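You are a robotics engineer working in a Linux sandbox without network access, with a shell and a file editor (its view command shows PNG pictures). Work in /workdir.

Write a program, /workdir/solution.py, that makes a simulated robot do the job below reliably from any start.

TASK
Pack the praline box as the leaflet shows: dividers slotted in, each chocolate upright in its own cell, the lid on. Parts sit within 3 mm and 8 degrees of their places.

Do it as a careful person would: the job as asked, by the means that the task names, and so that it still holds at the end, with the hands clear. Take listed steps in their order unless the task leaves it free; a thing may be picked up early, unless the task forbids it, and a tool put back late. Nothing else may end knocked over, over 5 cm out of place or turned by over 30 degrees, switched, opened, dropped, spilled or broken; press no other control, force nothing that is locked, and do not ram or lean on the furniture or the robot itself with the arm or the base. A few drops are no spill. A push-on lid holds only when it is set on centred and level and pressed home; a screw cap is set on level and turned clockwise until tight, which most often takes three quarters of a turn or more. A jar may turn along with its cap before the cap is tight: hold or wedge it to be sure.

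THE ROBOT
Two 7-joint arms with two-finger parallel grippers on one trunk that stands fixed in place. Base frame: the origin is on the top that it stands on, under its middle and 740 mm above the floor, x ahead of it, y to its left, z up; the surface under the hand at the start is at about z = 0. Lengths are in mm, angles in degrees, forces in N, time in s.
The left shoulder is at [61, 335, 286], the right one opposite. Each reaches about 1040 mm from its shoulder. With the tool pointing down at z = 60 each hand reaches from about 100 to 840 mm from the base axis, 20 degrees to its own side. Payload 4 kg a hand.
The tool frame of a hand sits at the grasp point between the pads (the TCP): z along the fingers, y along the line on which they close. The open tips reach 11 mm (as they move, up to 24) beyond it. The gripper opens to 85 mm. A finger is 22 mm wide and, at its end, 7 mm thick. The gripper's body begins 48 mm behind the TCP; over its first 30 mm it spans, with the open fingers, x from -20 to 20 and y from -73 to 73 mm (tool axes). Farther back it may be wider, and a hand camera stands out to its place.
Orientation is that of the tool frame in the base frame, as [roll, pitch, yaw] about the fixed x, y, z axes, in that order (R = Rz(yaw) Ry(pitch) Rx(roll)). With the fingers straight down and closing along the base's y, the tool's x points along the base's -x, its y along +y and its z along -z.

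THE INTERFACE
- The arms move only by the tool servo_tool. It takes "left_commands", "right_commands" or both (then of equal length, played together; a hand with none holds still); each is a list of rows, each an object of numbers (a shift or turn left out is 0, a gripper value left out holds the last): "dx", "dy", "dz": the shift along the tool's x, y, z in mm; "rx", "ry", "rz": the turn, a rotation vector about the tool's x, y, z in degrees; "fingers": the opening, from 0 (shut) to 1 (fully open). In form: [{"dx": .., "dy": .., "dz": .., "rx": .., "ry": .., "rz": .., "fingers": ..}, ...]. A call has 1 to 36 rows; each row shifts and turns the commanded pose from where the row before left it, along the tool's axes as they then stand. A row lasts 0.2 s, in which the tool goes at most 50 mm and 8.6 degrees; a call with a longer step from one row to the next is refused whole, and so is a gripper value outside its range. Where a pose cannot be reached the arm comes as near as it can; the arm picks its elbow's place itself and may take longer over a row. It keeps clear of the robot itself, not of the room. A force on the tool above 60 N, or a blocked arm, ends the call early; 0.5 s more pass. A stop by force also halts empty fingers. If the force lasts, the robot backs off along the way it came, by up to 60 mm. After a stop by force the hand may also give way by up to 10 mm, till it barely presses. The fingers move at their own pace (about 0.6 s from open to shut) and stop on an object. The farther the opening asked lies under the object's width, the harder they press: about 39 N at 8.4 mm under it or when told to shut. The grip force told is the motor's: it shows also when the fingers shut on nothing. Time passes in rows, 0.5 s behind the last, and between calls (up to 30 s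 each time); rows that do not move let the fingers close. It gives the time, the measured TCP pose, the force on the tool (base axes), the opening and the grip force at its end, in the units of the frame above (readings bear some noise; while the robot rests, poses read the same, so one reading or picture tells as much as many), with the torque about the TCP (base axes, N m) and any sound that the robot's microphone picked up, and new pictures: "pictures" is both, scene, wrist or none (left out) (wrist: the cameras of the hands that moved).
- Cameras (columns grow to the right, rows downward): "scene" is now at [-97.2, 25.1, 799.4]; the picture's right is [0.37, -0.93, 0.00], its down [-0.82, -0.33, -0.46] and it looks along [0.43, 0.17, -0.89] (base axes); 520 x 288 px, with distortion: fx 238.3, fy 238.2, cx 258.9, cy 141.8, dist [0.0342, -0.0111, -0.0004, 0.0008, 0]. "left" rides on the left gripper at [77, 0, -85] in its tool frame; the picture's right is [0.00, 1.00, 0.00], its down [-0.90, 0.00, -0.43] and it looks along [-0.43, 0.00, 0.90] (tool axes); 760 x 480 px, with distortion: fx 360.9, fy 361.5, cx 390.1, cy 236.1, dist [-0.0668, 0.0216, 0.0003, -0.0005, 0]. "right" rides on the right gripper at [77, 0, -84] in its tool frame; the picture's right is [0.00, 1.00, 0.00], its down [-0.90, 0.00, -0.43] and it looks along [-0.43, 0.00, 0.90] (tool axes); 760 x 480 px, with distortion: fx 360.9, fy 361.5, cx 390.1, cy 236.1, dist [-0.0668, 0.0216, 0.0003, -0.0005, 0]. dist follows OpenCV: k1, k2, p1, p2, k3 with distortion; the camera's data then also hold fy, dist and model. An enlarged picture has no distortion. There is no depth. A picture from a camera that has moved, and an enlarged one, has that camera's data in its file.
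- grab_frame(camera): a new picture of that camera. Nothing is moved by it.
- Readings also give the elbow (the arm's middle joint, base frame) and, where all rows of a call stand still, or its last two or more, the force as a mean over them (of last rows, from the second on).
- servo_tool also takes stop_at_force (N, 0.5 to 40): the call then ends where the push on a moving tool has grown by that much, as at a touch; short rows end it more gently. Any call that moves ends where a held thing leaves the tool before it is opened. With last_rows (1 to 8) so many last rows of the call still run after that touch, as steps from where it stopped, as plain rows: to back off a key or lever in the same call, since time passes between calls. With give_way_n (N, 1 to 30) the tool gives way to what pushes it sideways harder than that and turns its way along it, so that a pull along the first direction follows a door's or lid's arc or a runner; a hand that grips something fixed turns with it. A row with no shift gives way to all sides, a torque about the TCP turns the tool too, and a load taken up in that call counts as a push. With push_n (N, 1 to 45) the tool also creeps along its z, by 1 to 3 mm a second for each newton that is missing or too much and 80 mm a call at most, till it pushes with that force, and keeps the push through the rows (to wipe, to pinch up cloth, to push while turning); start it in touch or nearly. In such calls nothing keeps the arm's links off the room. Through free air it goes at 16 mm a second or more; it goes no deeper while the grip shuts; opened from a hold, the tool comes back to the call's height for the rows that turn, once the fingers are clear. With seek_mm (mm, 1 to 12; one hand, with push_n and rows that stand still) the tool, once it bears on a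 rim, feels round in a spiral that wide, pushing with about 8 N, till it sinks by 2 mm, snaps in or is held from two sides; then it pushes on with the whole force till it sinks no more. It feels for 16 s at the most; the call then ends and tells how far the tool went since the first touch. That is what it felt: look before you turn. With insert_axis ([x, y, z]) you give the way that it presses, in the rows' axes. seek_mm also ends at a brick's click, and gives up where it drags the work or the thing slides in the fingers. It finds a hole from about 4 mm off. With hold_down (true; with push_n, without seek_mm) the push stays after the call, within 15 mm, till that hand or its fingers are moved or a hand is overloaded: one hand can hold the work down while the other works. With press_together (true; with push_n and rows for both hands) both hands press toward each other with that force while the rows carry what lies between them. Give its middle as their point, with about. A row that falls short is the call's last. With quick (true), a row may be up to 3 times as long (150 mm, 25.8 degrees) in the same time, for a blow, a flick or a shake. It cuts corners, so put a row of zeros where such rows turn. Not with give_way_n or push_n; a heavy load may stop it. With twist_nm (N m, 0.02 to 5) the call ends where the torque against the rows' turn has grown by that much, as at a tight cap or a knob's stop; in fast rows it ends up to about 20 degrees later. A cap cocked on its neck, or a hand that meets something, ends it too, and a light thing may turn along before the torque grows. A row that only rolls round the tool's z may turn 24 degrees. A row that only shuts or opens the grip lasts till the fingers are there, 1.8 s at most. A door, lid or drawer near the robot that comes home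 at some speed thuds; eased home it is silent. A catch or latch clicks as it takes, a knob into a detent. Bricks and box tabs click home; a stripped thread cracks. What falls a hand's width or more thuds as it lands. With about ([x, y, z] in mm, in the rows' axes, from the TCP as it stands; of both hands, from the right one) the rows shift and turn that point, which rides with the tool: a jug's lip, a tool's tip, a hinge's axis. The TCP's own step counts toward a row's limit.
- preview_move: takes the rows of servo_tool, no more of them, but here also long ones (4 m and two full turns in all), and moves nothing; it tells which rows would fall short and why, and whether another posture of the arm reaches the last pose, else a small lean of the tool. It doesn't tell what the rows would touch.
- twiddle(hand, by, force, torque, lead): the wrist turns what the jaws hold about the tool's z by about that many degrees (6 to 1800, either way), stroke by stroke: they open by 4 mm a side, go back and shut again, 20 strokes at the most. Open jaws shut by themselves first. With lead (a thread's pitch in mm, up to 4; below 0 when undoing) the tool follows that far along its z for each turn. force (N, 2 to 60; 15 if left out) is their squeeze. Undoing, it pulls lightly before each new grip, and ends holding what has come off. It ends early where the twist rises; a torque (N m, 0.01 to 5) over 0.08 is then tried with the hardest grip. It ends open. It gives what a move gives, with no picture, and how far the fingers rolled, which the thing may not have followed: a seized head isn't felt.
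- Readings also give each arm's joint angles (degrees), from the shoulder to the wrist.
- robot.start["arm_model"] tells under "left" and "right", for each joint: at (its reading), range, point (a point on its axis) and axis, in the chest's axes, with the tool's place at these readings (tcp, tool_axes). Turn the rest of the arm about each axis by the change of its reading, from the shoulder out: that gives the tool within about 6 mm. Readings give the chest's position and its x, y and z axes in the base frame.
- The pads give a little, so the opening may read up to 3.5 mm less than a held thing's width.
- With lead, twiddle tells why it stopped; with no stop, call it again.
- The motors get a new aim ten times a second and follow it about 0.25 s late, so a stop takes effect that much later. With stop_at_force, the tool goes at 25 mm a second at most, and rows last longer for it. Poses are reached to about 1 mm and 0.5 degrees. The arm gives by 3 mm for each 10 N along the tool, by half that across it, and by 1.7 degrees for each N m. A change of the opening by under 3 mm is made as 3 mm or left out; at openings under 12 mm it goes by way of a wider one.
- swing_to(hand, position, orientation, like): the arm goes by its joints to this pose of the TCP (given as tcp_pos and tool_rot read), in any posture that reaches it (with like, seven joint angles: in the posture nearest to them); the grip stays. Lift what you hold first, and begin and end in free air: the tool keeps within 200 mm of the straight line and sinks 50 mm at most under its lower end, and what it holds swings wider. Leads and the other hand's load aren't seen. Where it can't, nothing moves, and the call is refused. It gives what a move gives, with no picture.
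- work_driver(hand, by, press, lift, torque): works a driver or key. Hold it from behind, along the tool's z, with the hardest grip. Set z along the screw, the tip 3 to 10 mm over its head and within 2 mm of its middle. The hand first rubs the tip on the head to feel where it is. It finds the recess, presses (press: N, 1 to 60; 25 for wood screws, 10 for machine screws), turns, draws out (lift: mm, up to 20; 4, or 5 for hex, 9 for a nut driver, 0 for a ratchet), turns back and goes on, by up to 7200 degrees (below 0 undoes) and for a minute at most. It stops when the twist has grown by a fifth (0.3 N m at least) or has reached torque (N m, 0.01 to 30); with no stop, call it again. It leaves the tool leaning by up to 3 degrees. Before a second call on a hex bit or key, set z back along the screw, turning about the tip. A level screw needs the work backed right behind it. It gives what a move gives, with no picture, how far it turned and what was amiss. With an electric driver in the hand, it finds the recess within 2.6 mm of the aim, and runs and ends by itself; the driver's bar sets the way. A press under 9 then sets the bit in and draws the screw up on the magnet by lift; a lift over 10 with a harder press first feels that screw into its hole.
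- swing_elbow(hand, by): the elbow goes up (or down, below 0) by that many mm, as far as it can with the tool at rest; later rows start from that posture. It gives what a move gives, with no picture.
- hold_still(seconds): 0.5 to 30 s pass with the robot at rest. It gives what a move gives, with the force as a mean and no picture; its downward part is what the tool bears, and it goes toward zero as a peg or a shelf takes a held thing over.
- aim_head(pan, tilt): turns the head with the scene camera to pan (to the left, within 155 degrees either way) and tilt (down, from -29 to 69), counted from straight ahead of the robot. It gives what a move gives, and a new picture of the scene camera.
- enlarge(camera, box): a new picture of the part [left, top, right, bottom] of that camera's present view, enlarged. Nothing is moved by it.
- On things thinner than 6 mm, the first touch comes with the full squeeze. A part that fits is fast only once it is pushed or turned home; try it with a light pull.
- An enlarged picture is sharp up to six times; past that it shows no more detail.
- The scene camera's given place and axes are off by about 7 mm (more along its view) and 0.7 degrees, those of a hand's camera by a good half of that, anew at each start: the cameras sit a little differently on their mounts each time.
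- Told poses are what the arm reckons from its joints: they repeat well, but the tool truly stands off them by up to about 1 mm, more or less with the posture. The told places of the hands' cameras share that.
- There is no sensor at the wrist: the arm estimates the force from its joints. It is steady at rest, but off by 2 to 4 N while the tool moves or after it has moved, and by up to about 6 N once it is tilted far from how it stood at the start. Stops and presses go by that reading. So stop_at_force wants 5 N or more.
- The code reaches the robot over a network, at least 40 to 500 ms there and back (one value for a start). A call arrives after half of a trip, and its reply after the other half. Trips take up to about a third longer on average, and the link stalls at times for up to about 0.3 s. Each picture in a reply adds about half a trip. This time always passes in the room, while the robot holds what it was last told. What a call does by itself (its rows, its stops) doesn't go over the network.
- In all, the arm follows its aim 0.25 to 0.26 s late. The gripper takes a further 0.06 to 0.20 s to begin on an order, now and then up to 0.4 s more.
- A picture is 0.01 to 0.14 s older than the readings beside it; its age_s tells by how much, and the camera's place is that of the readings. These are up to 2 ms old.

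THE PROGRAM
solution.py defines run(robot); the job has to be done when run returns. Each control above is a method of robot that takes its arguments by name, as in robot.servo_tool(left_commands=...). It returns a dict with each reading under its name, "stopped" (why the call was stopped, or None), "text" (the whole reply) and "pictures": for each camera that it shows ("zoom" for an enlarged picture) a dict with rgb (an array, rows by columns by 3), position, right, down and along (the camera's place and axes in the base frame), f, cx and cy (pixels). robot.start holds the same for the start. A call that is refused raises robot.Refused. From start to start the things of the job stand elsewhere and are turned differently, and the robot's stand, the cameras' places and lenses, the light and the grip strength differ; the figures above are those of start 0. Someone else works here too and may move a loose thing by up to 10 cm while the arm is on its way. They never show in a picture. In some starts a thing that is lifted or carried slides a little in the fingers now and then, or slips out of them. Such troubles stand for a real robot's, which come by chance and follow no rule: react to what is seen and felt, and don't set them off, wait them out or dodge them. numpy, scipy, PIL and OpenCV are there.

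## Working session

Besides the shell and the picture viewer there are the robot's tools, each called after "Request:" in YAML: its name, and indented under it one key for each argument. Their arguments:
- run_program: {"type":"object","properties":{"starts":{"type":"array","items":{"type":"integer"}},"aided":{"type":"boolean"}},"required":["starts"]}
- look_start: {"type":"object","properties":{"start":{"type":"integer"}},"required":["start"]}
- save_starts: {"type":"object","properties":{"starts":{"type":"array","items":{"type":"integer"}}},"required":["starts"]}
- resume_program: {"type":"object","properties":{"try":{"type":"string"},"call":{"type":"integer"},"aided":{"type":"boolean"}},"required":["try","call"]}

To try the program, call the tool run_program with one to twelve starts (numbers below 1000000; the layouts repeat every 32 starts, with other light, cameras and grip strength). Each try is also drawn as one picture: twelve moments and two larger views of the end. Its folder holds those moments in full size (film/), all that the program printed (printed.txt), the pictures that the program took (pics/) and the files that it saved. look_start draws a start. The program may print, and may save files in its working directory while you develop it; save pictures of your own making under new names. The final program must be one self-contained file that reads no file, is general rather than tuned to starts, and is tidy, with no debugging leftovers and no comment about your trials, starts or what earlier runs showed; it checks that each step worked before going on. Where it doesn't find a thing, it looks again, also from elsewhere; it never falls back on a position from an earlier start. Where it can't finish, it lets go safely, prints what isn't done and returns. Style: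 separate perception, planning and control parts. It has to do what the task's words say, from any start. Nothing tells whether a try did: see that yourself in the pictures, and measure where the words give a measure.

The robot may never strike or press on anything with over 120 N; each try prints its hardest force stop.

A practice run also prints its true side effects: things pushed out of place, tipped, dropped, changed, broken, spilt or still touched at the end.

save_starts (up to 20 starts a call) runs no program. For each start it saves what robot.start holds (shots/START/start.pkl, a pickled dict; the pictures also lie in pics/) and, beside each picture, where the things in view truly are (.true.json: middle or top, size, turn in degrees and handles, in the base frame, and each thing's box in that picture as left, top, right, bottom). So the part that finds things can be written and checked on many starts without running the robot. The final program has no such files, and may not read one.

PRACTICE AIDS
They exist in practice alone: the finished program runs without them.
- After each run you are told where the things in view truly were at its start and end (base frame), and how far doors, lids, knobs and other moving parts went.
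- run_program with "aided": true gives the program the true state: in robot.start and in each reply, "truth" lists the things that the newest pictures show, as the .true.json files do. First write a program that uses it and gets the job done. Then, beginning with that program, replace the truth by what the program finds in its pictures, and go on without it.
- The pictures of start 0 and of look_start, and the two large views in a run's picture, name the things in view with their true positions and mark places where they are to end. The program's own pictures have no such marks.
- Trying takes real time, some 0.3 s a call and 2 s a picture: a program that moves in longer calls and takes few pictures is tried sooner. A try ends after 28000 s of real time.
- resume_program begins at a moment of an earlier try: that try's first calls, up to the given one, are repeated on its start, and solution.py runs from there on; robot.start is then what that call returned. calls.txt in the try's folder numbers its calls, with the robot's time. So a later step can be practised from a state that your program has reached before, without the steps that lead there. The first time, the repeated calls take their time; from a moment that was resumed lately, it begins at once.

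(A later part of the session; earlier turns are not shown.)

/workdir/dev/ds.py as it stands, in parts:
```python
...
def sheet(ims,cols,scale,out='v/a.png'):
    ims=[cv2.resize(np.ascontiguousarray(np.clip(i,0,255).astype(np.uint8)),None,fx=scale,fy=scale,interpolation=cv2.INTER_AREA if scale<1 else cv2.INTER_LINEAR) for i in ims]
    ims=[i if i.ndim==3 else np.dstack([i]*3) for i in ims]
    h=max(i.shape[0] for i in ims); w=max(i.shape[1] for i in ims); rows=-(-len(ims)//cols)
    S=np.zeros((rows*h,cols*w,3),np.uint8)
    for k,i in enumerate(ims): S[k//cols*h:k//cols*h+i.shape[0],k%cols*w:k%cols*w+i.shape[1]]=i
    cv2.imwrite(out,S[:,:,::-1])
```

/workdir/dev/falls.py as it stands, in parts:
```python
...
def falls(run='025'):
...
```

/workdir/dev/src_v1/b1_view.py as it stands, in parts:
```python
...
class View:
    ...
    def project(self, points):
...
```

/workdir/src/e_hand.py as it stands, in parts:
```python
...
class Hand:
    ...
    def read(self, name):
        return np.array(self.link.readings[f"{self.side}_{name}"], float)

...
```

```bash
cd /workdir && cat src/d_plan.py; echo -------; cat src/e_hand.py
```

```text
CAMERA_IN_TOOL = np.array([77.0, 0.0, -85.0])
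CLEAR_SIGHT = np.array([-0.276, 0.0, 0.961])   # from the camera, just past the fingertips
PRALINE_GRIP, PINCH_HEIGHT = 7.0, 20.0         # fingertips over a praline's foot
DIAGONALS = (42, -42)                          # tool yaws that close along a cell's diagonals
LEANS = (0, 5, -5, 10, -10, 15, -15, 20, -20, 25, 30, 35, 40)


def leaflet_keep_out(box):
    """Distance to the space behind the box in which the leaflet leans back."""
    def distance(points):
        ahead, aside, height = points[:, 0] - box.origin[0], np.abs(points[:, 1] - box.origin[1]), points[:, 2]
        foot = 125 + 0.3 * np.maximum(aside - 200, 0)
        return np.maximum.reduce([0.95 * (foot - ahead) + 0.31 * height, height - 275, aside - 345])

    return distance


def viewing_pose(point, distance, yaw, lean):
    pose = tool_pose([0, 0, 0], yaw, lean)
    return pose.shifted(point - pose.out(CAMERA_IN_TOOL + distance * CLEAR_SIGHT))


def easiest_view(model, point, distance, yaws):
    poses = [viewing_pose(point, distance, yaw, lean) for yaw in yaws for lean in (14, 7, 0, -8, -16, 22)]
    return min(poses, key=lambda pose: model.strain(pose) + 0.004 * abs(pose.lean - 14))


def views_of(point, eye):
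    """Tool poses with the camera at this offset from a point and the point in plain view, each with a cost."""
    options = []
    for yaw in range(0, 360, 30):
        ahead, _, height = eye @ about_z(yaw)
        for change in (0, -5, 6, -10):
            pose = tool_pose([0, 0, 0], yaw, 14 - np.degrees(np.arctan2(ahead, height)) + change)
            options.append((pose.shifted(point + eye - pose.out(CAMERA_IN_TOOL)),
                            0.02 * abs(change) + 0.004 * abs(pose.lean - 10)))
    return options


def calibration_poses(model, box):
    """Views of the box from all round, near and far, in the middle and at the sides of the picture."""
    middle = box.out(RIM_Z * UP)
    azimuth = bearing(middle - model.shoulder)
    return [easiest_view(model, middle + about_z(azimuth + yaw)[:, 1] * aside, distance, [azimuth + yaw])
            for yaw, distance, aside in ((-95, 175, 0), (-40, 260, 90), (-10, 260, -110), (10, 175, 0),
                                         (40, 260, 110), (95, 175, 0))]


def lookouts(model, low):
    """Poses from which this arm's half of the table is searched."""
    if low:
        spots = [(x, y, 180) for y in (90, 290, 490, 690) for x in (120, 250, 380)]
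    else:
        spots = [(340, 190, 310), (170, 190, 310), (170, 550, 310), (340, 550, 310)]
    poses = [min((tool_pose([x, model.sign * y, z], yaw, lean) for yaw in (0, 45, -45, 90, -90) for lean in (13, 0)),
                 key=lambda pose: model.strain(pose) + 0.002 * abs(pose.yaw) + 0.01 * (13 - pose.lean))
             for x, y, z in spots]
    return [pose for pose in poses if model.strain(pose) < 0.9]


def parking_pose(model):
    return tool_pose([200, model.sign * 660, 320], model.sign * 60)


def corner_drop(lean):
    """How far a leaning pad's corner lies under the middle of its tip."""
    return 11 * abs(np.sin(np.radians(lean)))


def strip_grips(kind):
    """Tool poses in a standing strip's frame, each with a cost; a short strip's keep clear of the long strips."""
    depth = BOARD_Z + 1.8 - GROOVE_Z
    return [(tool_pose([offset, 0, depth + corner_drop(lean)], 0, lean),
             0.012 * abs(lean - 4) + 0.012 * abs(offset) + 0.3 * (offset < 0))
            for lean in LEANS for offset in ((0, 15, -15, 30, -30, 42, -42) if kind == "long" else (0, 44, -44))]


def praline_grips():
    return [(tool_pose([0, 0, PRALINE_GRIP + corner_drop(lean)], 0, lean), 0.02 * abs(lean)) for lean in LEANS]


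def pinches(cell, yaw):
    """Tool poses in the box's frame that take a praline's cap along one of its cell's diagonals, each with a cost."""
    return [(cell_frame(cell) @ tool_pose([0, 0, PINCH_HEIGHT + 0.3 * corner_drop(lean)], yaw + flip, lean), 0.05 * abs(lean))
            for flip in (0, 180) for lean in (0, 5, -5, 10, -10)]


def lid_grips():
    return [(tool_pose([0, 0, LID_HEIGHT + 2.5 + corner_drop(lean)], 90, lean), 0.02 * abs(lean - 4))
            for lean in LEANS if abs(lean) <= 20]


def load_spheres(kind):
    """Spheres about the parts of a held thing that stand out from the hand, in its own frame."""
    if kind == "lid":
        return np.array([[x * 55, y * 60, 10, 30] for x in (-1, 1) for y in (-1, 1)], float)
    if kind in STRIP_LENGTH:
        return np.array([[x, 0, 9, 10] for x in (-68, -40, 40, 68)], float)
    return np.zeros((0, 4))


def slot_frame(kind, sign):
    """A seated strip's frame in the box's."""
    if kind == "long":
        return Frame.flat(sign * PITCH[0] / 2, 0, FLOOR_Z, 90)
    return Frame.flat(0, sign * PITCH[1] / 2, FLOOR_Z, 0)


def strip_over(kind, along, aside, height, dip=0.0):
    """A strip's frame in its slot's, given by the lower corner of its end on the camera's side, which may dip."""
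    corner = Frame([STRIP_LENGTH[kind] / 2, 0, 0])
    return corner @ Frame([along, aside, height - FLOOR_Z], about_y(dip)) @ corner.inverse()


def cell_frame(cell):
    return Frame([*(PITCH * cell), FLOOR_Z])


def cell_goals(cell):
    """A praline's frames in the box's with which the fingers, once opened, stay inside the walls."""
    outline = np.array([[x * half, y * reach, 0] for half, reach in ((11, 23), (4, 31)) for x in (-1, 1) for y in (-1, 1)])
    goals = [cell_frame(cell).nudged([0, 0, 0, 0, 0, yaw]) for yaw in (0, 25, 42, 65, 90, 115, 138, 155)]
    goals = [goal for goal in goals if np.all(np.abs(goal.out(outline)[:, :2]) < BOX_HALF - WALL - 1)]
    return turns(goals)


def turns(frames, step=180):
    """The frames, turned by every multiple of the step."""
    return [frame.nudged([0, 0, 0, 0, 0, yaw]) for frame in frames for yaw in range(0, 360, step)]


class Transfer:
    """A way to carry a part: the arm, the tool's pose in the part's frame, and the part's goal in the box's."""

    def __init__(self, side, part, grip, goal, cost):
        self.side, self.part, self.grip, self.goal, self.cost = side, part, grip, goal, cost


def effort(model, pose):
    """The cost of going down to this pose; infinite where the arm cannot."""
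    strain = max(model.strain(pose), model.strain(pose.raised(50)))
    return strain + model.setbacks_near(pose) if strain < 1 else np.inf


def plan_transfer(models, side_costs, parts, grips, goals, box):
    """The cheapest transfer of one of the parts to one of the goals, or None."""
    options = []
    for side, model in models.items():
        for grip, grip_cost in grips:
            pick, part = min(((effort(model, part @ grip), part) for part in parts), key=lambda pair: pair[0])
            if np.isfinite(pick):
                options += [Transfer(side, part, grip, goal,
                                     side_costs[side] + grip_cost + pick + effort(model, box @ goal @ grip))
                            for goal in goals]
    return min((option for option in options if np.isfinite(option.cost)), key=lambda option: option.cost, default=None)


-------
class Setback(Exception):
    """A step did not work out; it can be tried again."""


class Slipped(Setback):
    """The part has left the fingers."""


class Link:
    """The robot and its latest readings."""

    def __init__(self, robot):
        self.robot = robot
        self.readings = robot.start

    def call(self, name, **arguments):
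        reply = getattr(self.robot, name)(**arguments)
        DBG.called(name, reply)  # DBG
        self.readings = {**self.readings, **reply}
        return reply


class Hand:
    """Moves one arm and keeps track of the pose that it was last told."""

    def __init__(self, link, side, start):
        self.link, self.side = link, side
        self.model = ArmModel(start, side)
        self.aim = self.pose
        self.mount = np.zeros(6)
        self.gains = None
        self.hold = self.source = None
        self.least_width = self.full_squeeze = 0.0

    def read(self, name):
        return np.array(self.link.readings[f"{self.side}_{name}"], float)

    @property
    def pose(self):
        return Frame(self.read("tcp_pos"), Rotation.from_euler("xyz", self.read("tool_rot"), degrees=True).as_matrix())

    @property
    def width(self):
        return float(self.read("grip_width"))

    def feels_part(self):
        return self.width > self.least_width and self.read("grasp_force") > 2

    def rows_through(self, poses, step=48.0, angle=8.3):
        rows, here = [], self.aim
        for goal in poses:
            distance, rotation = here.gap(goal)
            if distance < 0.01 and rotation < 0.01 and len(poses) > 1:
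                continue
            start, count = here, int(max(distance / step, rotation / angle) - 1e-6) + 1
            for index in range(count):
                there = start.toward(goal, (index + 1) / count)
                change = [*here.into(there.origin), *turn_vector(here.axes.T @ there.axes)]
                rows.append((dict(zip(("dx", "dy", "dz", "rx", "ry", "rz"), map(float, change))), there))
                here = there
        return rows

    def play(self, commands, **options):
        reply = self.link.call("servo_tool", **{f"{self.side}_commands": commands}, **options)
        if self.hold is not None and (not self.feels_part() or "left the tool" in (reply["stopped"] or "")):
            self.aim = self.pose
            self.drop_load()
            DBG.say("SLIP", self.pose.tips, self.width, self.read("grasp_force"), reply["stopped"], len(commands))  # DBG
            raise Slipped("it slipped out of the fingers")
        return reply

    def is_at(self, goal):
        distance, rotation = goal.gap(self.pose)
        return distance < 1.5 and rotation < 1.0

    def follow(self, poses, step=48.0, opening=None):
        """Go through the poses; false if the hand was stopped or fell short."""
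        rows = self.rows_through(poses, step)
        for first in range(0, len(rows), 36):
            batch = rows[first:first + 36]
            commands, goal = [row for row, _ in batch], batch[-1][1]
            if opening is not None:
                commands[0]["fingers"] = opening / FULL_OPENING
            reply = self.play(commands)
            if not reply["stopped"] and not self.is_at(goal):
                DBG.say("lag", self.side, goal.gap(self.pose), [k for k in reply if "reach" in k])  # DBG
                reply = self.play([{"dx": 0.0}] * 3)
            if reply["stopped"] or goal.gap(self.pose)[0] > 5.5 or goal.gap(self.pose)[1] > 2.5:
                DBG.say("SHORT", self.side, goal.gap(self.pose), reply["stopped"], self.read("joint angles"), self.model.joints(goal))  # DBG
                self.aim = self.pose
                self.model.missed.append(goal)
                return False
            self.aim = goal.toward(self.pose, 0.1)
        return True

    def feel(self, goal, force=6.0, step=2.0):
        """Go straight toward the goal till something resists; true if it did."""
        start = self.aim
        line = goal.origin - start.origin
        step = max(step, np.linalg.norm(line) / 35)
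        reply = self.play([row for row, _ in self.rows_through([goal], step)], stop_at_force=force)
        share = (self.pose.origin - start.origin) @ line / (line @ line)
        self.aim = start.toward(goal, share) if reply["stopped"] else goal
        if self.aim.gap(self.pose)[0] > 4:
            self.aim = self.pose
        return bool(reply["stopped"])

    def move(self, goal, **options):
        return self.follow([goal], **options)

    def fingers(self, opening):
        self.play([{"fingers": min(opening / FULL_OPENING, 1.0)}])

    def gauge_grip(self):
        """Learn the gripper's strength by shutting it on nothing."""
        self.fingers(0)
        self.full_squeeze = float(self.read("grasp_force"))

    def opening_for(self, width, force):
        """The opening to ask so that a thing of this width is squeezed with about this force."""
        return width - 8.4 * force / max(self.full_squeeze, force)

    def grip(self, part, opening, least_width, spheres):
        """Close the fingers on a part that has this frame."""
        self.fingers(opening)
        self.least_width = least_width
        if not self.feels_part():
            raise Setback("the fingers closed on nothing")
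        self.hold, self.source = self.pose.inverse() @ part, part
        self.model.load = np.c_[self.hold.out(spheres[:, :3]), spheres[:, 3]]

    def drop_load(self):
        self.hold, self.model.load = None, np.zeros((0, 4))

    def release(self, opening):
        self.drop_load()
        self.fingers(opening)

    def carrying(self, part):
        """The tool's pose that puts the held part at this frame."""
        return part @ self.hold.inverse()

    @property
    def part(self):
        return self.pose @ self.hold

    def rise(self, height, **options):
        """Go straight up till the fingertips are at least this high."""
        return self.move(self.aim.raised(max(0.0, height - self.aim.tips[2])), **options)

    def swing(self, goal):
        """Go by the joints into the elbow-up posture at this pose."""
        try:
            self.link.call("swing_to", hand=self.side, position=goal.origin.tolist(),
                           orientation=Rotation.from_matrix(goal.axes).as_euler("xyz", degrees=True).tolist(),
                           like=self.model.joints(goal).tolist())
        except self.link.robot.Refused:
            return False
        self.aim = self.pose
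        return self.aim.gap(goal)[0] < 10

    def raise_elbow(self):
        if abs(self.read("joint angles")[2]) > 35:
            self.link.call("swing_elbow", hand=self.side, by=400)
            self.aim = self.pose

    def travel(self, goal, cruise=80.0, opening=None):
        """Go up, across and down to the goal; false if the hand could not get there."""
        self.raise_elbow()
        if self.follow(self.model.route(self.aim, goal, cruise), opening=opening):
            return True
        if self.aim.gap(goal)[0] < 10 and self.move(goal):
            return True
        self.rise(200)
        return self.swing(goal.raised(max(0.0, 200 - goal.tips[2]))) and self.move(goal, opening=opening)

    def look(self):
        picture = self.link.call("grab_frame", camera=self.side)["pictures"][self.side]
        if self.gains is None:
            self.gains = white_gains(picture["rgb"])
        DBG.looked(self, picture)  # DBG
        return View(picture, self.pose, self.width, self.mount, self.gains)
```

```bash
cd /workdir && cat src/f_pack.py; echo ------; cat dev/dbg.py dev/sum.py dev/ed.py dev/mkres.py
```

```text
class Packer:
    def __init__(self, robot):
        DBG.begin(robot.start)  # DBG
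        self.link = Link(robot)
        self.hands = {side: Hand(self.link, side, robot.start) for side in ("right", "left")}
        self.working = None
        self.calibrated = set()
        self.box = None
        self.sightings = Sightings()
        self.offsets = {}

    # Getting about

    def park(self, hand):
        hand.travel(parking_pose(hand.model), cruise=150)

    def use(self, side):
        """Give the table to one hand; the other keeps out of its way."""
        if self.working not in (None, side):
            self.park(self.hands[self.working])
        self.working = side
        return self.hands[side]

    def go(self, hand, pose, **options):
        if not hand.travel(pose, **options):
            raise Setback("the hand could not get there")

    def get_ready(self):
        for hand in self.hands.values():
            hand.move(hand.aim.raised(max(0.0, 380 - hand.aim.origin[2])), opening=FULL_OPENING)
        waiting = list(self.hands.values())
        for _ in range(2):
            waiting = [hand for hand in waiting if not hand.swing(parking_pose(hand.model))]
        for hand in waiting:
            self.park(hand)
        for hand in self.hands.values():
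            hand.gauge_grip()
        DBG.say("squeeze", *[hand.full_squeeze for hand in self.hands.values()])  # DBG

    # Looking for things

    def set_box(self, box):
        if self.box is not None:
            box = Frame.flat(*box.origin, self.box.yaw + wrap(box.yaw - self.box.yaw, 180))
        else:
            for hand in self.hands.values():
                hand.model.keep_out = leaflet_keep_out(box)
        self.box = box

    def take_stock(self, view):
        box = find_box(view, 3 if self.box is None else 4)
        if box is not None and (self.box is None or box.gap(self.box)[0] > 8):
            self.set_box(box)
        self.sightings.update(view, self.box)

    def search(self, enough):
        """Look over the table, from high up and then from closer, till enough is known."""
        sides = sorted(self.hands, key=lambda side: side != self.working)
        for low in (False, True):
            for side in sides:
                for pose in lookouts(self.hands[side].model, low):
                    hand = self.use(side)
                    if hand.travel(pose, cruise=150, opening=FULL_OPENING):
                        self.take_stock(hand.look())
                    if enough():
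                        return True
            sides.reverse()
        return False

    def calibrate(self, side):
        hand = self.use(side)
        for _ in range(3):
            views = []
            for pose in calibration_poses(hand.model, self.box):
                if hand.model.strain(pose) < 1 and hand.travel(pose, cruise=100, opening=FULL_OPENING):
                    views.append(hand.look())
            box = next(filter(None, map(find_box, reversed(views))), None)
            if box is None:
                self.find_box_anew()
                continue
            mount, box, support = calibrate_mount(views, box)
            self.set_box(box)
            DBG.say("calib", side, len(views), mount, fr(box), support)  # DBG
            if support > 0.6 and len(views) >= 4:
                hand.mount = mount
                self.calibrated.add(side)
                return
        raise Setback("the camera could not be set by the box")

    def find_box_anew(self):
        old = self.box
        if not self.search(lambda: self.box is not old):
            raise Setback("the box is not to be seen")

    def overview(self, hand, place):
        """Take stock of what lies round a place from high over it."""
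        point = place.origin * [1, 1, 0]
        azimuth = bearing(point - hand.model.shoulder)
        pose = easiest_view(hand.model, point, 360, [azimuth + yaw for yaw in (0, 45, -45, 90, -90)])
        if hand.travel(pose, cruise=150, opening=FULL_OPENING if hand.hold is None else None):
            self.take_stock(hand.look())

    def locate(self, kind):
        if not self.sightings.of(kind) and not self.search(lambda: self.sightings.of(kind)):
            raise Setback("it is not to be seen")
        return self.sightings.of(kind)

    def track_box(self, view, both_ways=True):
        """Take the box's place from this picture; true if it shows the box about where it was."""
        box, better, worse = fit_box(view, self.box)
        DBG.say("  box", fr(self.box.inverse() @ box), better, worse, DBG.true("praline box", box))  # DBG
        if (worse if both_ways else better) < 0.5:
            return False
        self.set_box(box)
        return True

    def over_box(self, hand, place, cruise=80.0, both_ways=True):
        """Go to a tool pose given in the box's frame, following the box if it has moved; gives the view from there."""
        for _ in range(4):
            expected = self.box
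            self.go(hand, self.box @ place, cruise=cruise)
            view = hand.look()
            if not self.track_box(view, both_ways):
                self.overview(hand, self.box)
            elif self.box.gap(expected)[0] < 5:
                return view
        raise Setback("the box is not where it was")

    def face_box(self, hand, pose):
        """Measure the box with the hand turned as in this pose of the box's frame."""
        middle = np.array([0, 0, RIM_Z])
        poses = [viewing_pose(middle, distance, pose.yaw, lean) for distance in (190, 230) for lean in (pose.lean, 0, 12)]
        return self.over_box(hand, min(poses, key=lambda view: max(hand.model.strain(self.box @ view), 0.5)))

    def side_costs(self):
        return {side: 0.0 if side == self.working else 0.12 for side in self.hands}

    def plan(self, parts, grips, goals):
        models = {side: hand.model for side, hand in self.hands.items()}
        transfer = plan_transfer(models, self.side_costs(), parts, grips, goals, self.box)
        if transfer is None:
            raise Setback("no arm reaches it")
        return transfer

    def choose(self, options):
        """Of tool poses in the box's frame with their costs, the easiest, and the hand for it."""
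        cost, side, pose = min(((cost + 3 * side_cost + effort(self.hands[side].model, self.box @ pose), side, pose)
                                for side, side_cost in self.side_costs().items() for pose, cost in options),
                               key=lambda option: option[0])
        if not np.isfinite(cost):
            raise Setback("no arm reaches it")
        if side not in self.calibrated:
            self.calibrate(side)
        return self.use(side), pose

    def approach(self, kind, grips, goals):
        """Bring a hand over a part of this kind and see it from there; gives the hand and the transfer."""
        for _ in range(6):
            transfer = self.plan(turns(self.locate(kind), 30 if kind in PROFILES else 180), grips, goals)
            if transfer.side not in self.calibrated:
                self.calibrate(transfer.side)
                continue
            hand = self.use(transfer.side)
            DBG.say("plan", kind, transfer.side, transfer.cost, transfer.grip.tips, transfer.part.yaw, transfer.grip.lean, transfer.goal.yaw)  # DBG
            self.face_box(hand, transfer.goal @ transfer.grip)
            self.go(hand, (transfer.part @ transfer.grip).raised(55), opening=FULL_OPENING)
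            part = refit(hand.look(), transfer.part, kind)
            self.sightings.forget(transfer.part)
            if part is not None:
                DBG.say("  part", fr(part), DBG.true(kind, part))  # DBG
                transfer.part = part
                return hand, transfer
            DBG.say("  NOT THERE", fr(transfer.part), DBG.true(kind, transfer.part))  # DBG
            self.overview(hand, transfer.part)
        raise Setback("it is never where it was seen")

    def take(self, kind, grips, goals):
        """Close a hand on a part of this kind, in a way that suits one of the goals."""
        hand, transfer = self.approach(kind, grips, goals)
        wide, least = JAWS[kind]
        tight = hand.opening_for(PRALINE_WIDTH, PRALINE_SQUEEZE) if kind in PROFILES else 0
        pose = transfer.part @ transfer.grip
        if not hand.follow([pose.raised(45), pose.raised(25)], step=10, opening=wide):
            raise Setback("the hand could not get down to it")
        if hand.feel(pose, 8.0, step=4.0):
            raise Setback("the fingers met something")
        hand.grip(transfer.part, tight, least, load_spheres(kind))
        DBG.say("  grip", hand.width, hand.read("grasp_force"), fr(transfer.part.inverse() @ hand.pose), hand.read("ft_force"))  # DBG
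        return hand, transfer.goal

    def put_back(self, hand):
        pose = hand.carrying(hand.source)
        if hand.travel(pose.raised(20), cruise=100):
            hand.feel(pose)

    # The dividers

    def see_held_strip(self, hand, view, kind, with_ends):
        strip = fit_held_strip(view, hand.part, kind)
        if strip is not None and with_ends:
            strip = fit_held_ends(view, strip, kind)
        if strip is not None:
            DBG.say("  held", fr(hand.part.inverse() @ strip), 0, hand.width, DBG.true(kind, strip))  # DBG
            hand.hold = view.tool.inverse() @ strip

    def insert_strip(self, kind, sign):
        hand, slot = self.take(kind, strip_grips(kind), turns([slot_frame(kind, sign)]))
        hand.move(hand.aim.raised(14), step=7)
        inward = -np.sign(slot.axes[:, 1] @ slot.origin)

        def tool(*place):
            return hand.carrying(self.box @ slot @ strip_over(kind, *place))

        def report(tag):  # DBG
            e = (self.box @ slot).inverse() @ hand.part  # DBG
            a = np.radians(e.yaw) * 72  # DBG
            DBG.say(f"  {tag} along {e.origin[0]:.2f} lat {e.origin[1] + a:.2f} {e.origin[1] - a:.2f} z {e.origin[2] + FLOOR_Z:.1f} pitch {e.lean:.2f}", hand.read("ft_force"))  # DBG

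        view = self.over_box(hand, hand.carrying(slot @ strip_over(kind, -12, 10 * inward, 64)), 85, False)
        self.see_held_strip(hand, view, kind, True)
        hand.move(tool(-3, 0, 54, 4), step=8)
        hand.follow([tool(-3, 0, 45, 4), tool(0.9, 0, 45, 4), tool(0.7, 0, 44.8, 2), tool(0.5, 0, 44.5, 0)], step=3)
        view = hand.look()
        self.track_box(view, False)
        self.see_held_strip(hand, view, kind, False)
        report("in")  # DBG
        for near, far in ((0, 0), (1, 1), (-1, -1), (1, -1), (-1, 1), (2, 2), (-2, -2)):
            def shifted(height):
                change = [0, (near + far) / 2, 0, 0, 0, np.degrees((near - far) / STRIP_LENGTH[kind])]
                return hand.carrying(self.box @ slot.nudged(change).raised(height - FLOOR_Z))

            hand.move(shifted(min(hand.part.origin[2] + 3, 43)), step=3)
            hand.feel(shifted(FLOOR_Z - 1.5), 6.0)
            report("down")  # DBG
            if hand.part.origin[2] < FLOOR_Z + 2:
                break
        hand.release(14)
        hand.rise(75)
        hand.look()
        DBG.say("END", kind, DBG.true(kind, self.box @ slot), DBG.true("praline box", self.box))  # DBG

    # The pralines

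    def see_cell(self, cell):
        """How far the cell's praline stands off the cell's middle, in the box's frame."""
        kind, middle = CELLS[cell], cell_frame(cell)
        hand, pose = self.choose(views_of(middle.origin, 200 * UP))
        view = self.over_box(hand, pose)
        praline, support = fit_praline(view, self.box @ middle, kind, 9.0)
        offset = self.box.into(praline.origin) - middle.origin
        DBG.say("CELL", kind, cell, offset[:2], support, praline_kind(view, praline), hand.side, pose.yaw, pose.lean, DBG.cell(kind, cell))  # DBG
        if praline_kind(view, praline) != kind:
            raise Setback("it does not stand in its cell")
        return offset

    def place_praline(self, cell):
        hand, goal = self.take(CELLS[cell], praline_grips(), cell_goals(cell))
        self.over_box(hand, hand.carrying(goal.raised(42)), 72, False)
        DBG.say("  over", hand.width, hand.read("grasp_force"), fr(hand.part), DBG.true(CELLS[cell], hand.part))  # DBG
        pose = hand.carrying(self.box @ goal)
        hit = hand.feel(pose.raised(LINER_Z + 0.9 + corner_drop(pose.lean) - pose.tips[2]), 6.0, step=3.0)
        DBG.say("  down", hit, fr((self.box @ goal).inverse() @ hand.part), hand.width, hand.read("ft_force"))  # DBG
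        hand.release(hand.width + 4.5)
        hand.rise(62, step=8)
        self.offsets[cell] = self.see_cell(cell)

    def pinch(self, cell, yaw, shift):
        """Slide a praline along one diagonal of its cell by closing the fingers lightly on its cap."""
        hand, pose = self.choose([(pose.shifted(shift), cost) for pose, cost in pinches(cell, yaw)])
        self.face_box(hand, pose)
        hand.fingers(30)
        self.over_box(hand, pose.raised(28), 70, False)
        hand.move((self.box @ pose).raised(10), step=9)
        hit = hand.feel(self.box @ pose, 6.0)
        hand.fingers(14)
        DBG.say("  pinch", hand.side, hit, shift[:2], fr(self.box.inverse() @ hand.pose), hand.width, hand.read("grasp_force"), hand.read("ft_force"))  # DBG
        hand.fingers(28)
        hand.rise(62, step=8)

    def centre_praline(self, cell):
        """Pinch a praline toward the middle of its cell, aiming off by what the last pinch left."""
        shifts = {}
        for limit in (1.5, 1.7, 1.9, 2.1, 2.3):
            if np.linalg.norm(self.offsets[cell]) < limit:
                return
            for yaw in DIAGONALS:
                way = about_z(yaw)[:, 1]
                error = self.offsets[cell] @ way
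                if abs(error) > 0.9:
                    shifts[yaw] = np.clip(shifts[yaw] - 0.8 * error, -2, 2) if yaw in shifts else 0.0
                    self.pinch(cell, yaw, shifts[yaw] * way)
            self.offsets[cell] = self.see_cell(cell)
        if np.linalg.norm(self.offsets[cell]) > 2.7:
            raise Setback("it stays off the middle of its cell")

    # The lid

    def see_held_lid(self, hand):
        """Measure the lid in the fingers; gives the view of what lies beside it."""
        view = hand.look()
        lid, support = fit_held_lid(view, hand.part)
        DBG.say("  held", fr(hand.part.inverse() @ lid), support, fr(lid), DBG.true("lid", lid))  # DBG
        if support < 0.5:
            raise Setback("it is not in the fingers as it was taken")
        hand.hold = view.tool.inverse() @ lid
        view.hide(lid_corners(lid))
        return view

    def put_on_lid(self):
        hand, seat = self.take("lid", lid_grips(), turns([Frame([0, 0, LID_SEAT_Z])]))

        def tool(aside, back, height):
            return hand.carrying(self.box @ seat.nudged([aside, -back, height - LID_SEAT_Z, 0, 0, 0]))

        for aside in (35, -35):
            self.go(hand, tool(aside, 15, RIM_Z + 16), cruise=100 if aside > 0 else 0)
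            if not self.track_box(self.see_held_lid(hand), False):
                raise Setback("the box is not where it was")
        hand.move(tool(0, 0, RIM_Z + 10), step=15)
        self.see_held_lid(hand)
        hit = hand.feel(tool(0, 0, LID_SEAT_Z - 2), 8.0)
        DBG.say("  down", hit, fr(self.box.inverse() @ hand.part), hand.read("ft_force"))  # DBG
        self.see_held_lid(hand)
        if hand.part.origin[2] > RIM_Z - 6:
            raise Setback("it rests on the rim")
        hand.release(36)
        hand.rise(120)
        lid, support = fit_loose_lid(hand.look(), self.box @ seat)
        DBG.say("END lid", fr((self.box @ seat).inverse() @ lid), support, DBG.true("lid", self.box), DBG.true("praline box", self.box))  # DBG

    # The job

    def attempt(self, name, step, *arguments):
        for _ in range(5):
            try:
                step(*arguments)
                return True
            except Setback as setback:
                print(f"{name}: {setback}")
                DBG.say("SETBACK", name, setback)  # DBG
                hand = self.hands[self.working]
                if hand.hold is not None:
                    self.put_back(hand)
                hand.release(max(hand.width + 5, 14))
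                hand.rise(100)
                self.overview(hand, hand.aim)
                if isinstance(setback, Slipped) and DBG.dump(): return False  # DBG
        return False

    def pack(self):
        self.get_ready()
        self.search(lambda: self.box is not None)
        for kind in ("long", "short"):
            for sign in (1, -1):
                self.attempt(kind, self.insert_strip, kind, sign)
        for cell, kind in CELLS.items():
            self.attempt(kind, self.place_praline, cell)
        for cell in self.offsets:
            self.attempt(CELLS[cell], self.centre_praline, cell)
        self.attempt("lid", self.put_on_lid)
        self.park(self.hands[self.working])


def run(robot):
    Packer(robot).pack()
------
import pickle, sys
np.set_printoptions(suppress=True, precision=2, linewidth=220)


class DBG:
    calls = 0
    time = 0
    truth = None
    meta = []
    log = open("log.txt", "w")

    @classmethod
    def begin(cls, start):
        if "arm_model" in start:
            pickle.dump({k: v for k, v in start.items() if k != "pictures"}, open("start.pkl", "wb"))

    @classmethod
    def called(cls, name, reply):
        cls.calls += 1
        cls.time = reply.get("time", cls.time)
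        if name == "grab_frame":
            cls.truth = reply.get("truth")

    @classmethod
    def say(cls, *what):
        what = [np.round(np.array(w, float), 2) if isinstance(w, (float, tuple)) else w for w in what]
        print(f"[{cls.calls} {cls.time:.0f}]", *what, file=cls.log, flush=True)

    @classmethod
    def looked(cls, hand, picture):
        cls.meta.append(dict(call=cls.calls, side=hand.side, tag=sys._getframe(2).f_code.co_name,
                             pic={k: v for k, v in picture.items() if k != "rgb"}, tool=(hand.pose.origin, hand.pose.axes),
                             width=hand.width, mount=hand.mount.copy(), gains=hand.gains, truth=cls.truth))
        pickle.dump(cls.meta, open("meta.pkl", "wb"))

    @classmethod
    def true(cls, name, near):
        c = [t for t in cls.truth or [] if name in t["name"]]
        if not c:
            return ""
        t = min(c, key=lambda t: np.linalg.norm(t["centre"] - near.origin))
        return "TRUE %d %d %d y%d t%d" % (*t['centre'], t['yaw'], t['tilt'])

    @classmethod
    def cell(cls, kind, cell):
        b = [t for t in cls.truth or [] if t["name"] == "praline box"]
        c = [t for t in cls.truth or [] if kind in t["name"]]
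        if not b or not c: return ""
        box = Frame.flat(*b[0]["centre"], wrap(b[0]["yaw"] + 90, 180))
        e = [(box.into(t["centre"]) - [*(PITCH * cell), 0], t["tilt"]) for t in c]
        return "TRUE %s t%d" % min(e, key=lambda p: np.linalg.norm(p[0]))

    @classmethod
    def dump(cls):
        odd = False
        for t in cls.truth or []:
            if t["tilt"] > 6 and "leaflet" not in t["name"] or t["centre"][2] < 14 and "board" not in t["name"] and "tray" not in t["name"] and "jig" not in t["name"]:
                cls.say("   ODD", t["name"], t["centre"], t["yaw"], t["tilt"]); odd = odd or t["tilt"] > 20
        return odd


def fr(frame):
    return "(%.1f %.1f %.1f | %.1f %.1f %.1f)" % (*frame.origin, *Rotation.from_matrix(frame.axes).as_euler('xyz', degrees=True))


import sys,glob,re,numpy as np
for d in sorted(glob.glob(f'runs/{sys.argv[1]}_start*'),key=lambda d:int(d.split('start')[1])):
    try: L=open(d+'/log.txt').read().splitlines()
    except FileNotFoundError: continue
    last={};n=0
    for l in L:
        m=re.search(r'CELL (\w+) (\[.*?\]) \[(.*?)\] ([\d.]+) .*?(TRUE \[(.*?)\] t(\d+))?$',l)
        if m: last[m[2]]=(np.hypot(*map(float,m[3].split())),float(m[4]),np.linalg.norm(list(map(float,m[6].split()))) if m[6] else -1)
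    a=np.array(list(last.values())) if last else np.zeros((1,3))
    c=lambda k:sum(k in l for l in L)
    sq=next((l.split('squeeze')[1] for l in L if 'squeeze' in l),'')
    print(d[5:],f'sq{sq} cells {len(last)} meas {a[:,0].max():.1f} sup {a[:,1].min():.2f} true {a[:,2].max():.1f} pinches {c("  pinch")} short {c("SHORT")} notthere {c("NOT THERE")}')
    for l in L:
        if re.search('SETBACK|SLIP|ODD' if len(sys.argv)<3 else sys.argv[2],l): print('    ',l[:150])
def sub(f,a,b,n=1):
    s=open(f).read(); assert s.count(a)>=1,(f,a); open(f,'w').write(s.replace(a,b) if n==0 else s.replace(a,b,n))
def between(f,a,b,new):
    s=open(f).read(); i=s.index(a); j=len(s) if b is None else s.index(b,i); open(f,'w').write(s[:i]+new+s[j:])
"""usage: mkres.py RUN CALL -> dev/res_state.py with resumed(robot)"""
import sys,pickle,base64,re,numpy as np
run,call=sys.argv[1],int(sys.argv[2]); st=int(re.search(r'start(\d+)',run).group(1))
M=[m for m in pickle.load(open(f'runs/{run}/meta.pkl','rb')) if m['call']<=call]
try:
    S=pickle.load(open(f'runs/{run}/start.pkl','rb'))
except FileNotFoundError:
    S=pickle.load(open(f'shots/{st}/start.pkl','rb'))
state=dict(arm_model=S['arm_model'],mount={m['side']:m['mount'] for m in M},gains={m['side']:m['gains'] for m in M},side=M[-1]['side'])
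T={}
for m in M:
    for t in m['truth'] or []: T[t['name']]=t
state['things']=T
open('dev/res_state.py','w').write(f'''import base64
STATE = pickle.loads(base64.b64decode({base64.b64encode(pickle.dumps(state))!r}))


def resumed(robot):
    robot.start["arm_model"] = STATE["arm_model"]
    DBG.calls = {call}
    p = Packer(robot)
    for side, hand in p.hands.items():
        hand.mount, hand.gains = STATE["mount"].get(side, np.zeros(6)), STATE["gains"].get(side)
        if hand.mount.any():
            p.calibrated.add(side)
    p.working = STATE["side"]
    b = STATE["things"]["praline box"]
    p.set_box(Frame.flat(*b["centre"][:2], 0, wrap(b["yaw"] + 90, 180)))
    for name, t in STATE["things"].items():
        for kind in list(PROFILES) + ["long", "short", "lid"]:
            if kind in name and (kind == "lid" or not covers(p.box, Frame(t["centre"]))):
                z = TRAY_Z if kind in PROFILES else BOARD_Z if kind == "lid" else GROOVE_Z
                p.sightings.parts.append((kind, Frame.flat(*t["centre"][:2], z, t["yaw"] + (90 if kind == "lid" else 0)), 0.9))
    return p
''')
print({k:(v['centre'],v['yaw']) for k,v in T.items()})
```

```bash
cd /workdir && cat dev/lib.py dev/t31.py dev/t34.py dev/x18.py; cat dev/falls.py | head -40; ls runs | tail -30; grep END runs/023_start100/log.txt
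```

```text
exec(open('dev/ds.py').read())
import os
class DBG:
    say=staticmethod(lambda *a: print(*[np.round(x,2) if isinstance(x,float) else x for x in a]))
for f in sorted(os.listdir('src')):
    if f[0] in 'abc': exec(open(f'src/{f}').read())
CAL=pickle.load(open('dev/cal.pkl','rb'))
def views(st,tags=None):
    D,T=dataset(st)
    for d in D:
        if tags is None or d['tag'] in tags:
            v=View(d['pic'],Frame(*d['tool']),d['width'],*CAL[st,d['side']]); v.truth=d['truth']; v.tag=d['tag']; v.st=st; yield v
exec(open('src/d_plan.py').read())
def run_views(run):
    d=glob.glob(f'runs/{run}*')[0] if not os.path.isdir(f'runs/{run}') else f'runs/{run}'
    M=pickle.load(open(d+'/meta.pkl','rb')); F=[f for f in sorted(glob.glob(d+'/pics/*.png'),key=lambda f:int(os.path.basename(f).split('_')[0])) if int(os.path.basename(f).split('_')[0])>0]
    F=F[len(F)-len(M):]
    class L(dict):
        def __missing__(s,c):
            m,f=s.idx[c]; v=View({**m['pic'],'rgb':cv2.imread(f)[:,:,::-1]},Frame(*m['tool']),m['width'],m['mount'],m['gains']); v.truth=m['truth']; v.tag=m['tag']; v.meta=m; s[c]=v; return v
    l=L(); l.idx={m['call']:(m,f) for m,f in zip(M,F)}; return l
def true_frame(v,name,near=None,dz=0):
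    c=[t for t in v.truth if name in t['name']]; near=v.tool.tips if near is None else near
    t=min(c,key=lambda t:np.linalg.norm(t['centre']-near)); return Frame.flat(*t['centre'],t['yaw']).raised(dz)
def draw(v,frame,matches,im=None):
    im=v.rgb.clip(0,255).astype(np.uint8).copy() if im is None else im
    for m in matches:
        for q,p,ok in zip(v.project(frame.out(m.points)),m.pixels,m.found):
            if np.abs(q).max()>2000: continue
            cv2.circle(im,tuple(int(round(a)) for a in q),0,(0,80,255),-1)
            if ok: cv2.circle(im,tuple(int(round(a)) for a in p),0,(255,0,0),-1)
    return im
def fr(frame):
    return "(%.1f %.1f %.1f | %.1f %.1f %.1f)" % (*frame.origin, *Rotation.from_matrix(frame.axes).as_euler('xyz', degrees=True))
exec(open('dev/lib.py').read())
import sys
V=run_views(sys.argv[1])
ims=[V[int(c)].rgb for c in sys.argv[2].split(',')]
sheet(ims,int(sys.argv[3]) if len(sys.argv)>3 else 2,float(sys.argv[4]) if len(sys.argv)>4 else 1)
__name__='x'
exec(open('dev/falls.py').read())
import sys,time
verbose=len(sys.argv)>1
if not verbose: DBG.say=staticmethod(lambda *a:0)
ims=[]
for s in falls():
    if verbose and s['name'] not in sys.argv[1:]: continue
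    vs=[s['V'][c] for c in s['calls']]; t0=time.time()
    found=find_strips_anyhow(vs,s['spot'],s['kind'])
    T={tuple(t['centre']):t for v in vs for t in v.truth if s['kind'] in t['name']}.values()
    out=[]
    for f in found:
        m=f.out([0,0,9]); t=min(T,key=lambda t:np.linalg.norm(t['centre']-m))
        out.append('%s d%.1f dy%.0f tilt %.0f/%d'%('*' if s['truth'] and np.linalg.norm(np.subtract(t['centre'],s['truth']['centre']))<8 else ' ',np.linalg.norm(t['centre']-m),wrap(f.yaw-t['yaw'],180),np.degrees(np.arccos(f.axes[2,2])),t['tilt']))
    print(s['name'],s['kind'],s['how'],len(vs),'%.0fs'%(time.time()-t0),' | '.join(out),'' if not s['truth'] or any('*' in o for o in out) else 'MISSED')
    if verbose:
        for v in vs:
            S=Silhouette(v,s['kind']); im=v.rgb.clip(0,255).astype(np.uint8); im[S.mask]=im[S.mask]//2+np.array([127,0,127],np.uint8)
            for f in found: m=f.nudged([0,0,9,0,0,0]); im=draw(v,m,[S.match(m,2.5)],im)
            ims.append(im)
if ims: sheet(ims,5 if len(ims)>6 else 3,0.42 if len(ims)>6 else .66)
def run(robot):
    p = Packer(robot)
    p.get_ready()
    p.search(lambda: p.box is not None)
    rng = np.random.default_rng(int(abs(robot.start["left_tcp_pos"][0] * 1000 + robot.start["right_tcp_pos"][1] * 77)))
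    inserted = rng.integers(0, 3)
    for n, (kind, sign) in enumerate((("long", 1), ("long", -1), ("short", 1), ("short", -1))):
        try:
            if n < inserted + (inserted == 2) * rng.integers(0, 2):
                p.insert_strip(kind, sign)
                spot = p.box.origin + [0, 0, 35]
            else:
                hand, slot = p.take(kind, strip_grips(kind), turns([slot_frame(kind, sign)]))
                hand.move(hand.aim.raised(14), step=7)
                how = rng.choice(["lift", "route", "route", "over", "in"])
                goal = hand.carrying(p.box @ slot @ strip_over(kind, -12, 10, 64))
                route = hand.model.route(hand.aim, goal, 85)
                if how == "route":
                    hand.follow(route[:rng.integers(1, len(route))])
                elif how != "lift":
                    hand.follow(route)
                if how == "in":
                    hand.move(hand.carrying(p.box @ slot @ strip_over(kind, rng.choice([0, 3]), rng.choice([2, -3, 4]), 52)), step=8)
                here = hand.part
                hand.release(30)
                hand.rise(110)
                hand.look()
                t = min([t for t in DBG.truth if kind in t["name"]], key=lambda t: np.linalg.norm(t["centre"][:2] - here.origin[:2]))
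                DBG.say("FALL", kind, how, fr(here), t)
                spot = np.array([*(here.origin[:2] + rng.normal(0, 15, 2)), 25])
            for eye in ([0, 0, 230], [110, 0, 210], [0, 110, 210], [-110, 0, 210], [0, -110, 210]):
                eye = np.array(eye, float) @ about_z(30)
                hand = p.hands[p.working]
                pose = min(views_of(spot, eye), key=lambda o: o[1] + hand.model.strain(o[0]) + 0.001 * hand.aim.gap(o[0])[1])[0]
                if hand.model.strain(pose) < 1 and hand.travel(pose, opening=85):
                    hand.look()
            DBG.say("SET", kind, *spot)
        except Setback as s:
            DBG.say("SETBACK", s)
            h = p.hands[p.working]; h.release(40); h.rise(120)
exec(open('dev/lib.py').read())
import re,ast
def falls(run='025'):
    for d in sorted(glob.glob(f'runs/{run}_start*')):
        V=run_views(d[5:]); fall=None
        for l in open(d+'/log.txt'):
            c=int(l[1:].split()[0])
            if 'FALL' in l: fall=(l.split()[4],ast.literal_eval(l[l.index('{'):]),c)
            if ' SET ' in l:
                w=l.split(); calls=[k for k in V.idx if k<=c][-5:]
                if fall: calls=[k for k in calls if k>fall[2]]
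                yield dict(name=d[-3:]+':'+str(c),kind=w[3],spot=np.array(list(map(float,w[4:7]))),how=fall[0] if fall else 'seated',truth=fall[1] if fall else None,V=V,calls=calls)
                fall=None
if __name__=='__main__':
    ims=[]
    for s in falls():
        if s['truth'] is None: continue
        t=s['truth']; print(s['name'],s['kind'],s['how'],t['centre'],t['size'],t['yaw'],t['tilt'],t['foot_top_z'],len(s['calls']))
        v=s['V'][s['calls'][0]]; u=v.project(np.array(t['centre'])).astype(int)
        ims.append(np.pad(v.rgb,((200,200),(200,200),(0,0)))[u[1]+50:u[1]+350,u[0]+50:u[0]+350])
    sheet(ims,6,0.85)
021_start44
021_start45
021_start46
021_start47
021_start6
021_start7
022_start15
023_start100
023_start101
023_start102
023_start103
023_start104
023_start105
023_start106
023_start107
023_start108
023_start109
023_start110
023_start111
024_start106
025_start112
025_start113
025_start114
025_start115
025_start116
025_start117
025_start118
025_start119
025_start120
025_start121
[66 118] END long TRUE 303 35 31 y-90 t0 TRUE 325 35 34 y-90 t0
[101 173] END long TRUE 348 40 31 y90 t0 TRUE 326 40 34 y-90 t0
[122 206] END short TRUE 326 16 31 y0 t0 TRUE 325 41 34 y-90 t0
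[140 233] END short TRUE 326 65 31 y0 t0 TRUE 326 40 34 y-90 t0
[376 666] END lid (0.5 0.4 0.1 | 0.0 0.0 0.2) 0.86 TRUE 326 39 52 y91 t0 TRUE 326 39 34 y-90 t0
```

```bash
cd /workdir && cat > dev/t35.py <<'E'
__name__='x'
exec(open('dev/falls.py').read())
ims=[]
for s in falls():
    if s['how']=='seated':
        print(s['name'],s['kind'],s['calls'])
        if len(ims)<12 and (s['kind']=='short' or len(ims)<6):
            for c in s['calls'][1:3]:
                v=s['V'][c]; u=v.project(s['spot']).astype(int)
                ims.append(np.pad(v.rgb,((200,200),(200,200),(0,0)))[u[1]+30:u[1]+370,u[0]+30:u[0]+370])
sheet(ims,4,1.1)
E
python3 dev/t35.py
```

```text
112:71 long [58, 61, 64, 67, 71]
113:66 long [56, 59, 61, 63, 66]
114:76 long [67, 69, 72, 74, 76]
114:104 long [96, 98, 100, 102, 104]
114:133 short [124, 127, 129, 131, 133]
116:90 long [80, 83, 85, 88, 90]
116:121 long [111, 114, 116, 119, 121]
117:70 long [56, 59, 63, 66, 70]
119:77 long [68, 70, 72, 75, 77]
119:144 long [136, 138, 140, 142, 144]
119:174 short [166, 168, 170, 172, 174]
120:75 long [67, 69, 71, 73, 75]
120:105 long [96, 99, 101, 103, 105]
120:133 short [125, 127, 129, 131, 133]
121:72 long [59, 62, 65, 68, 72]
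```

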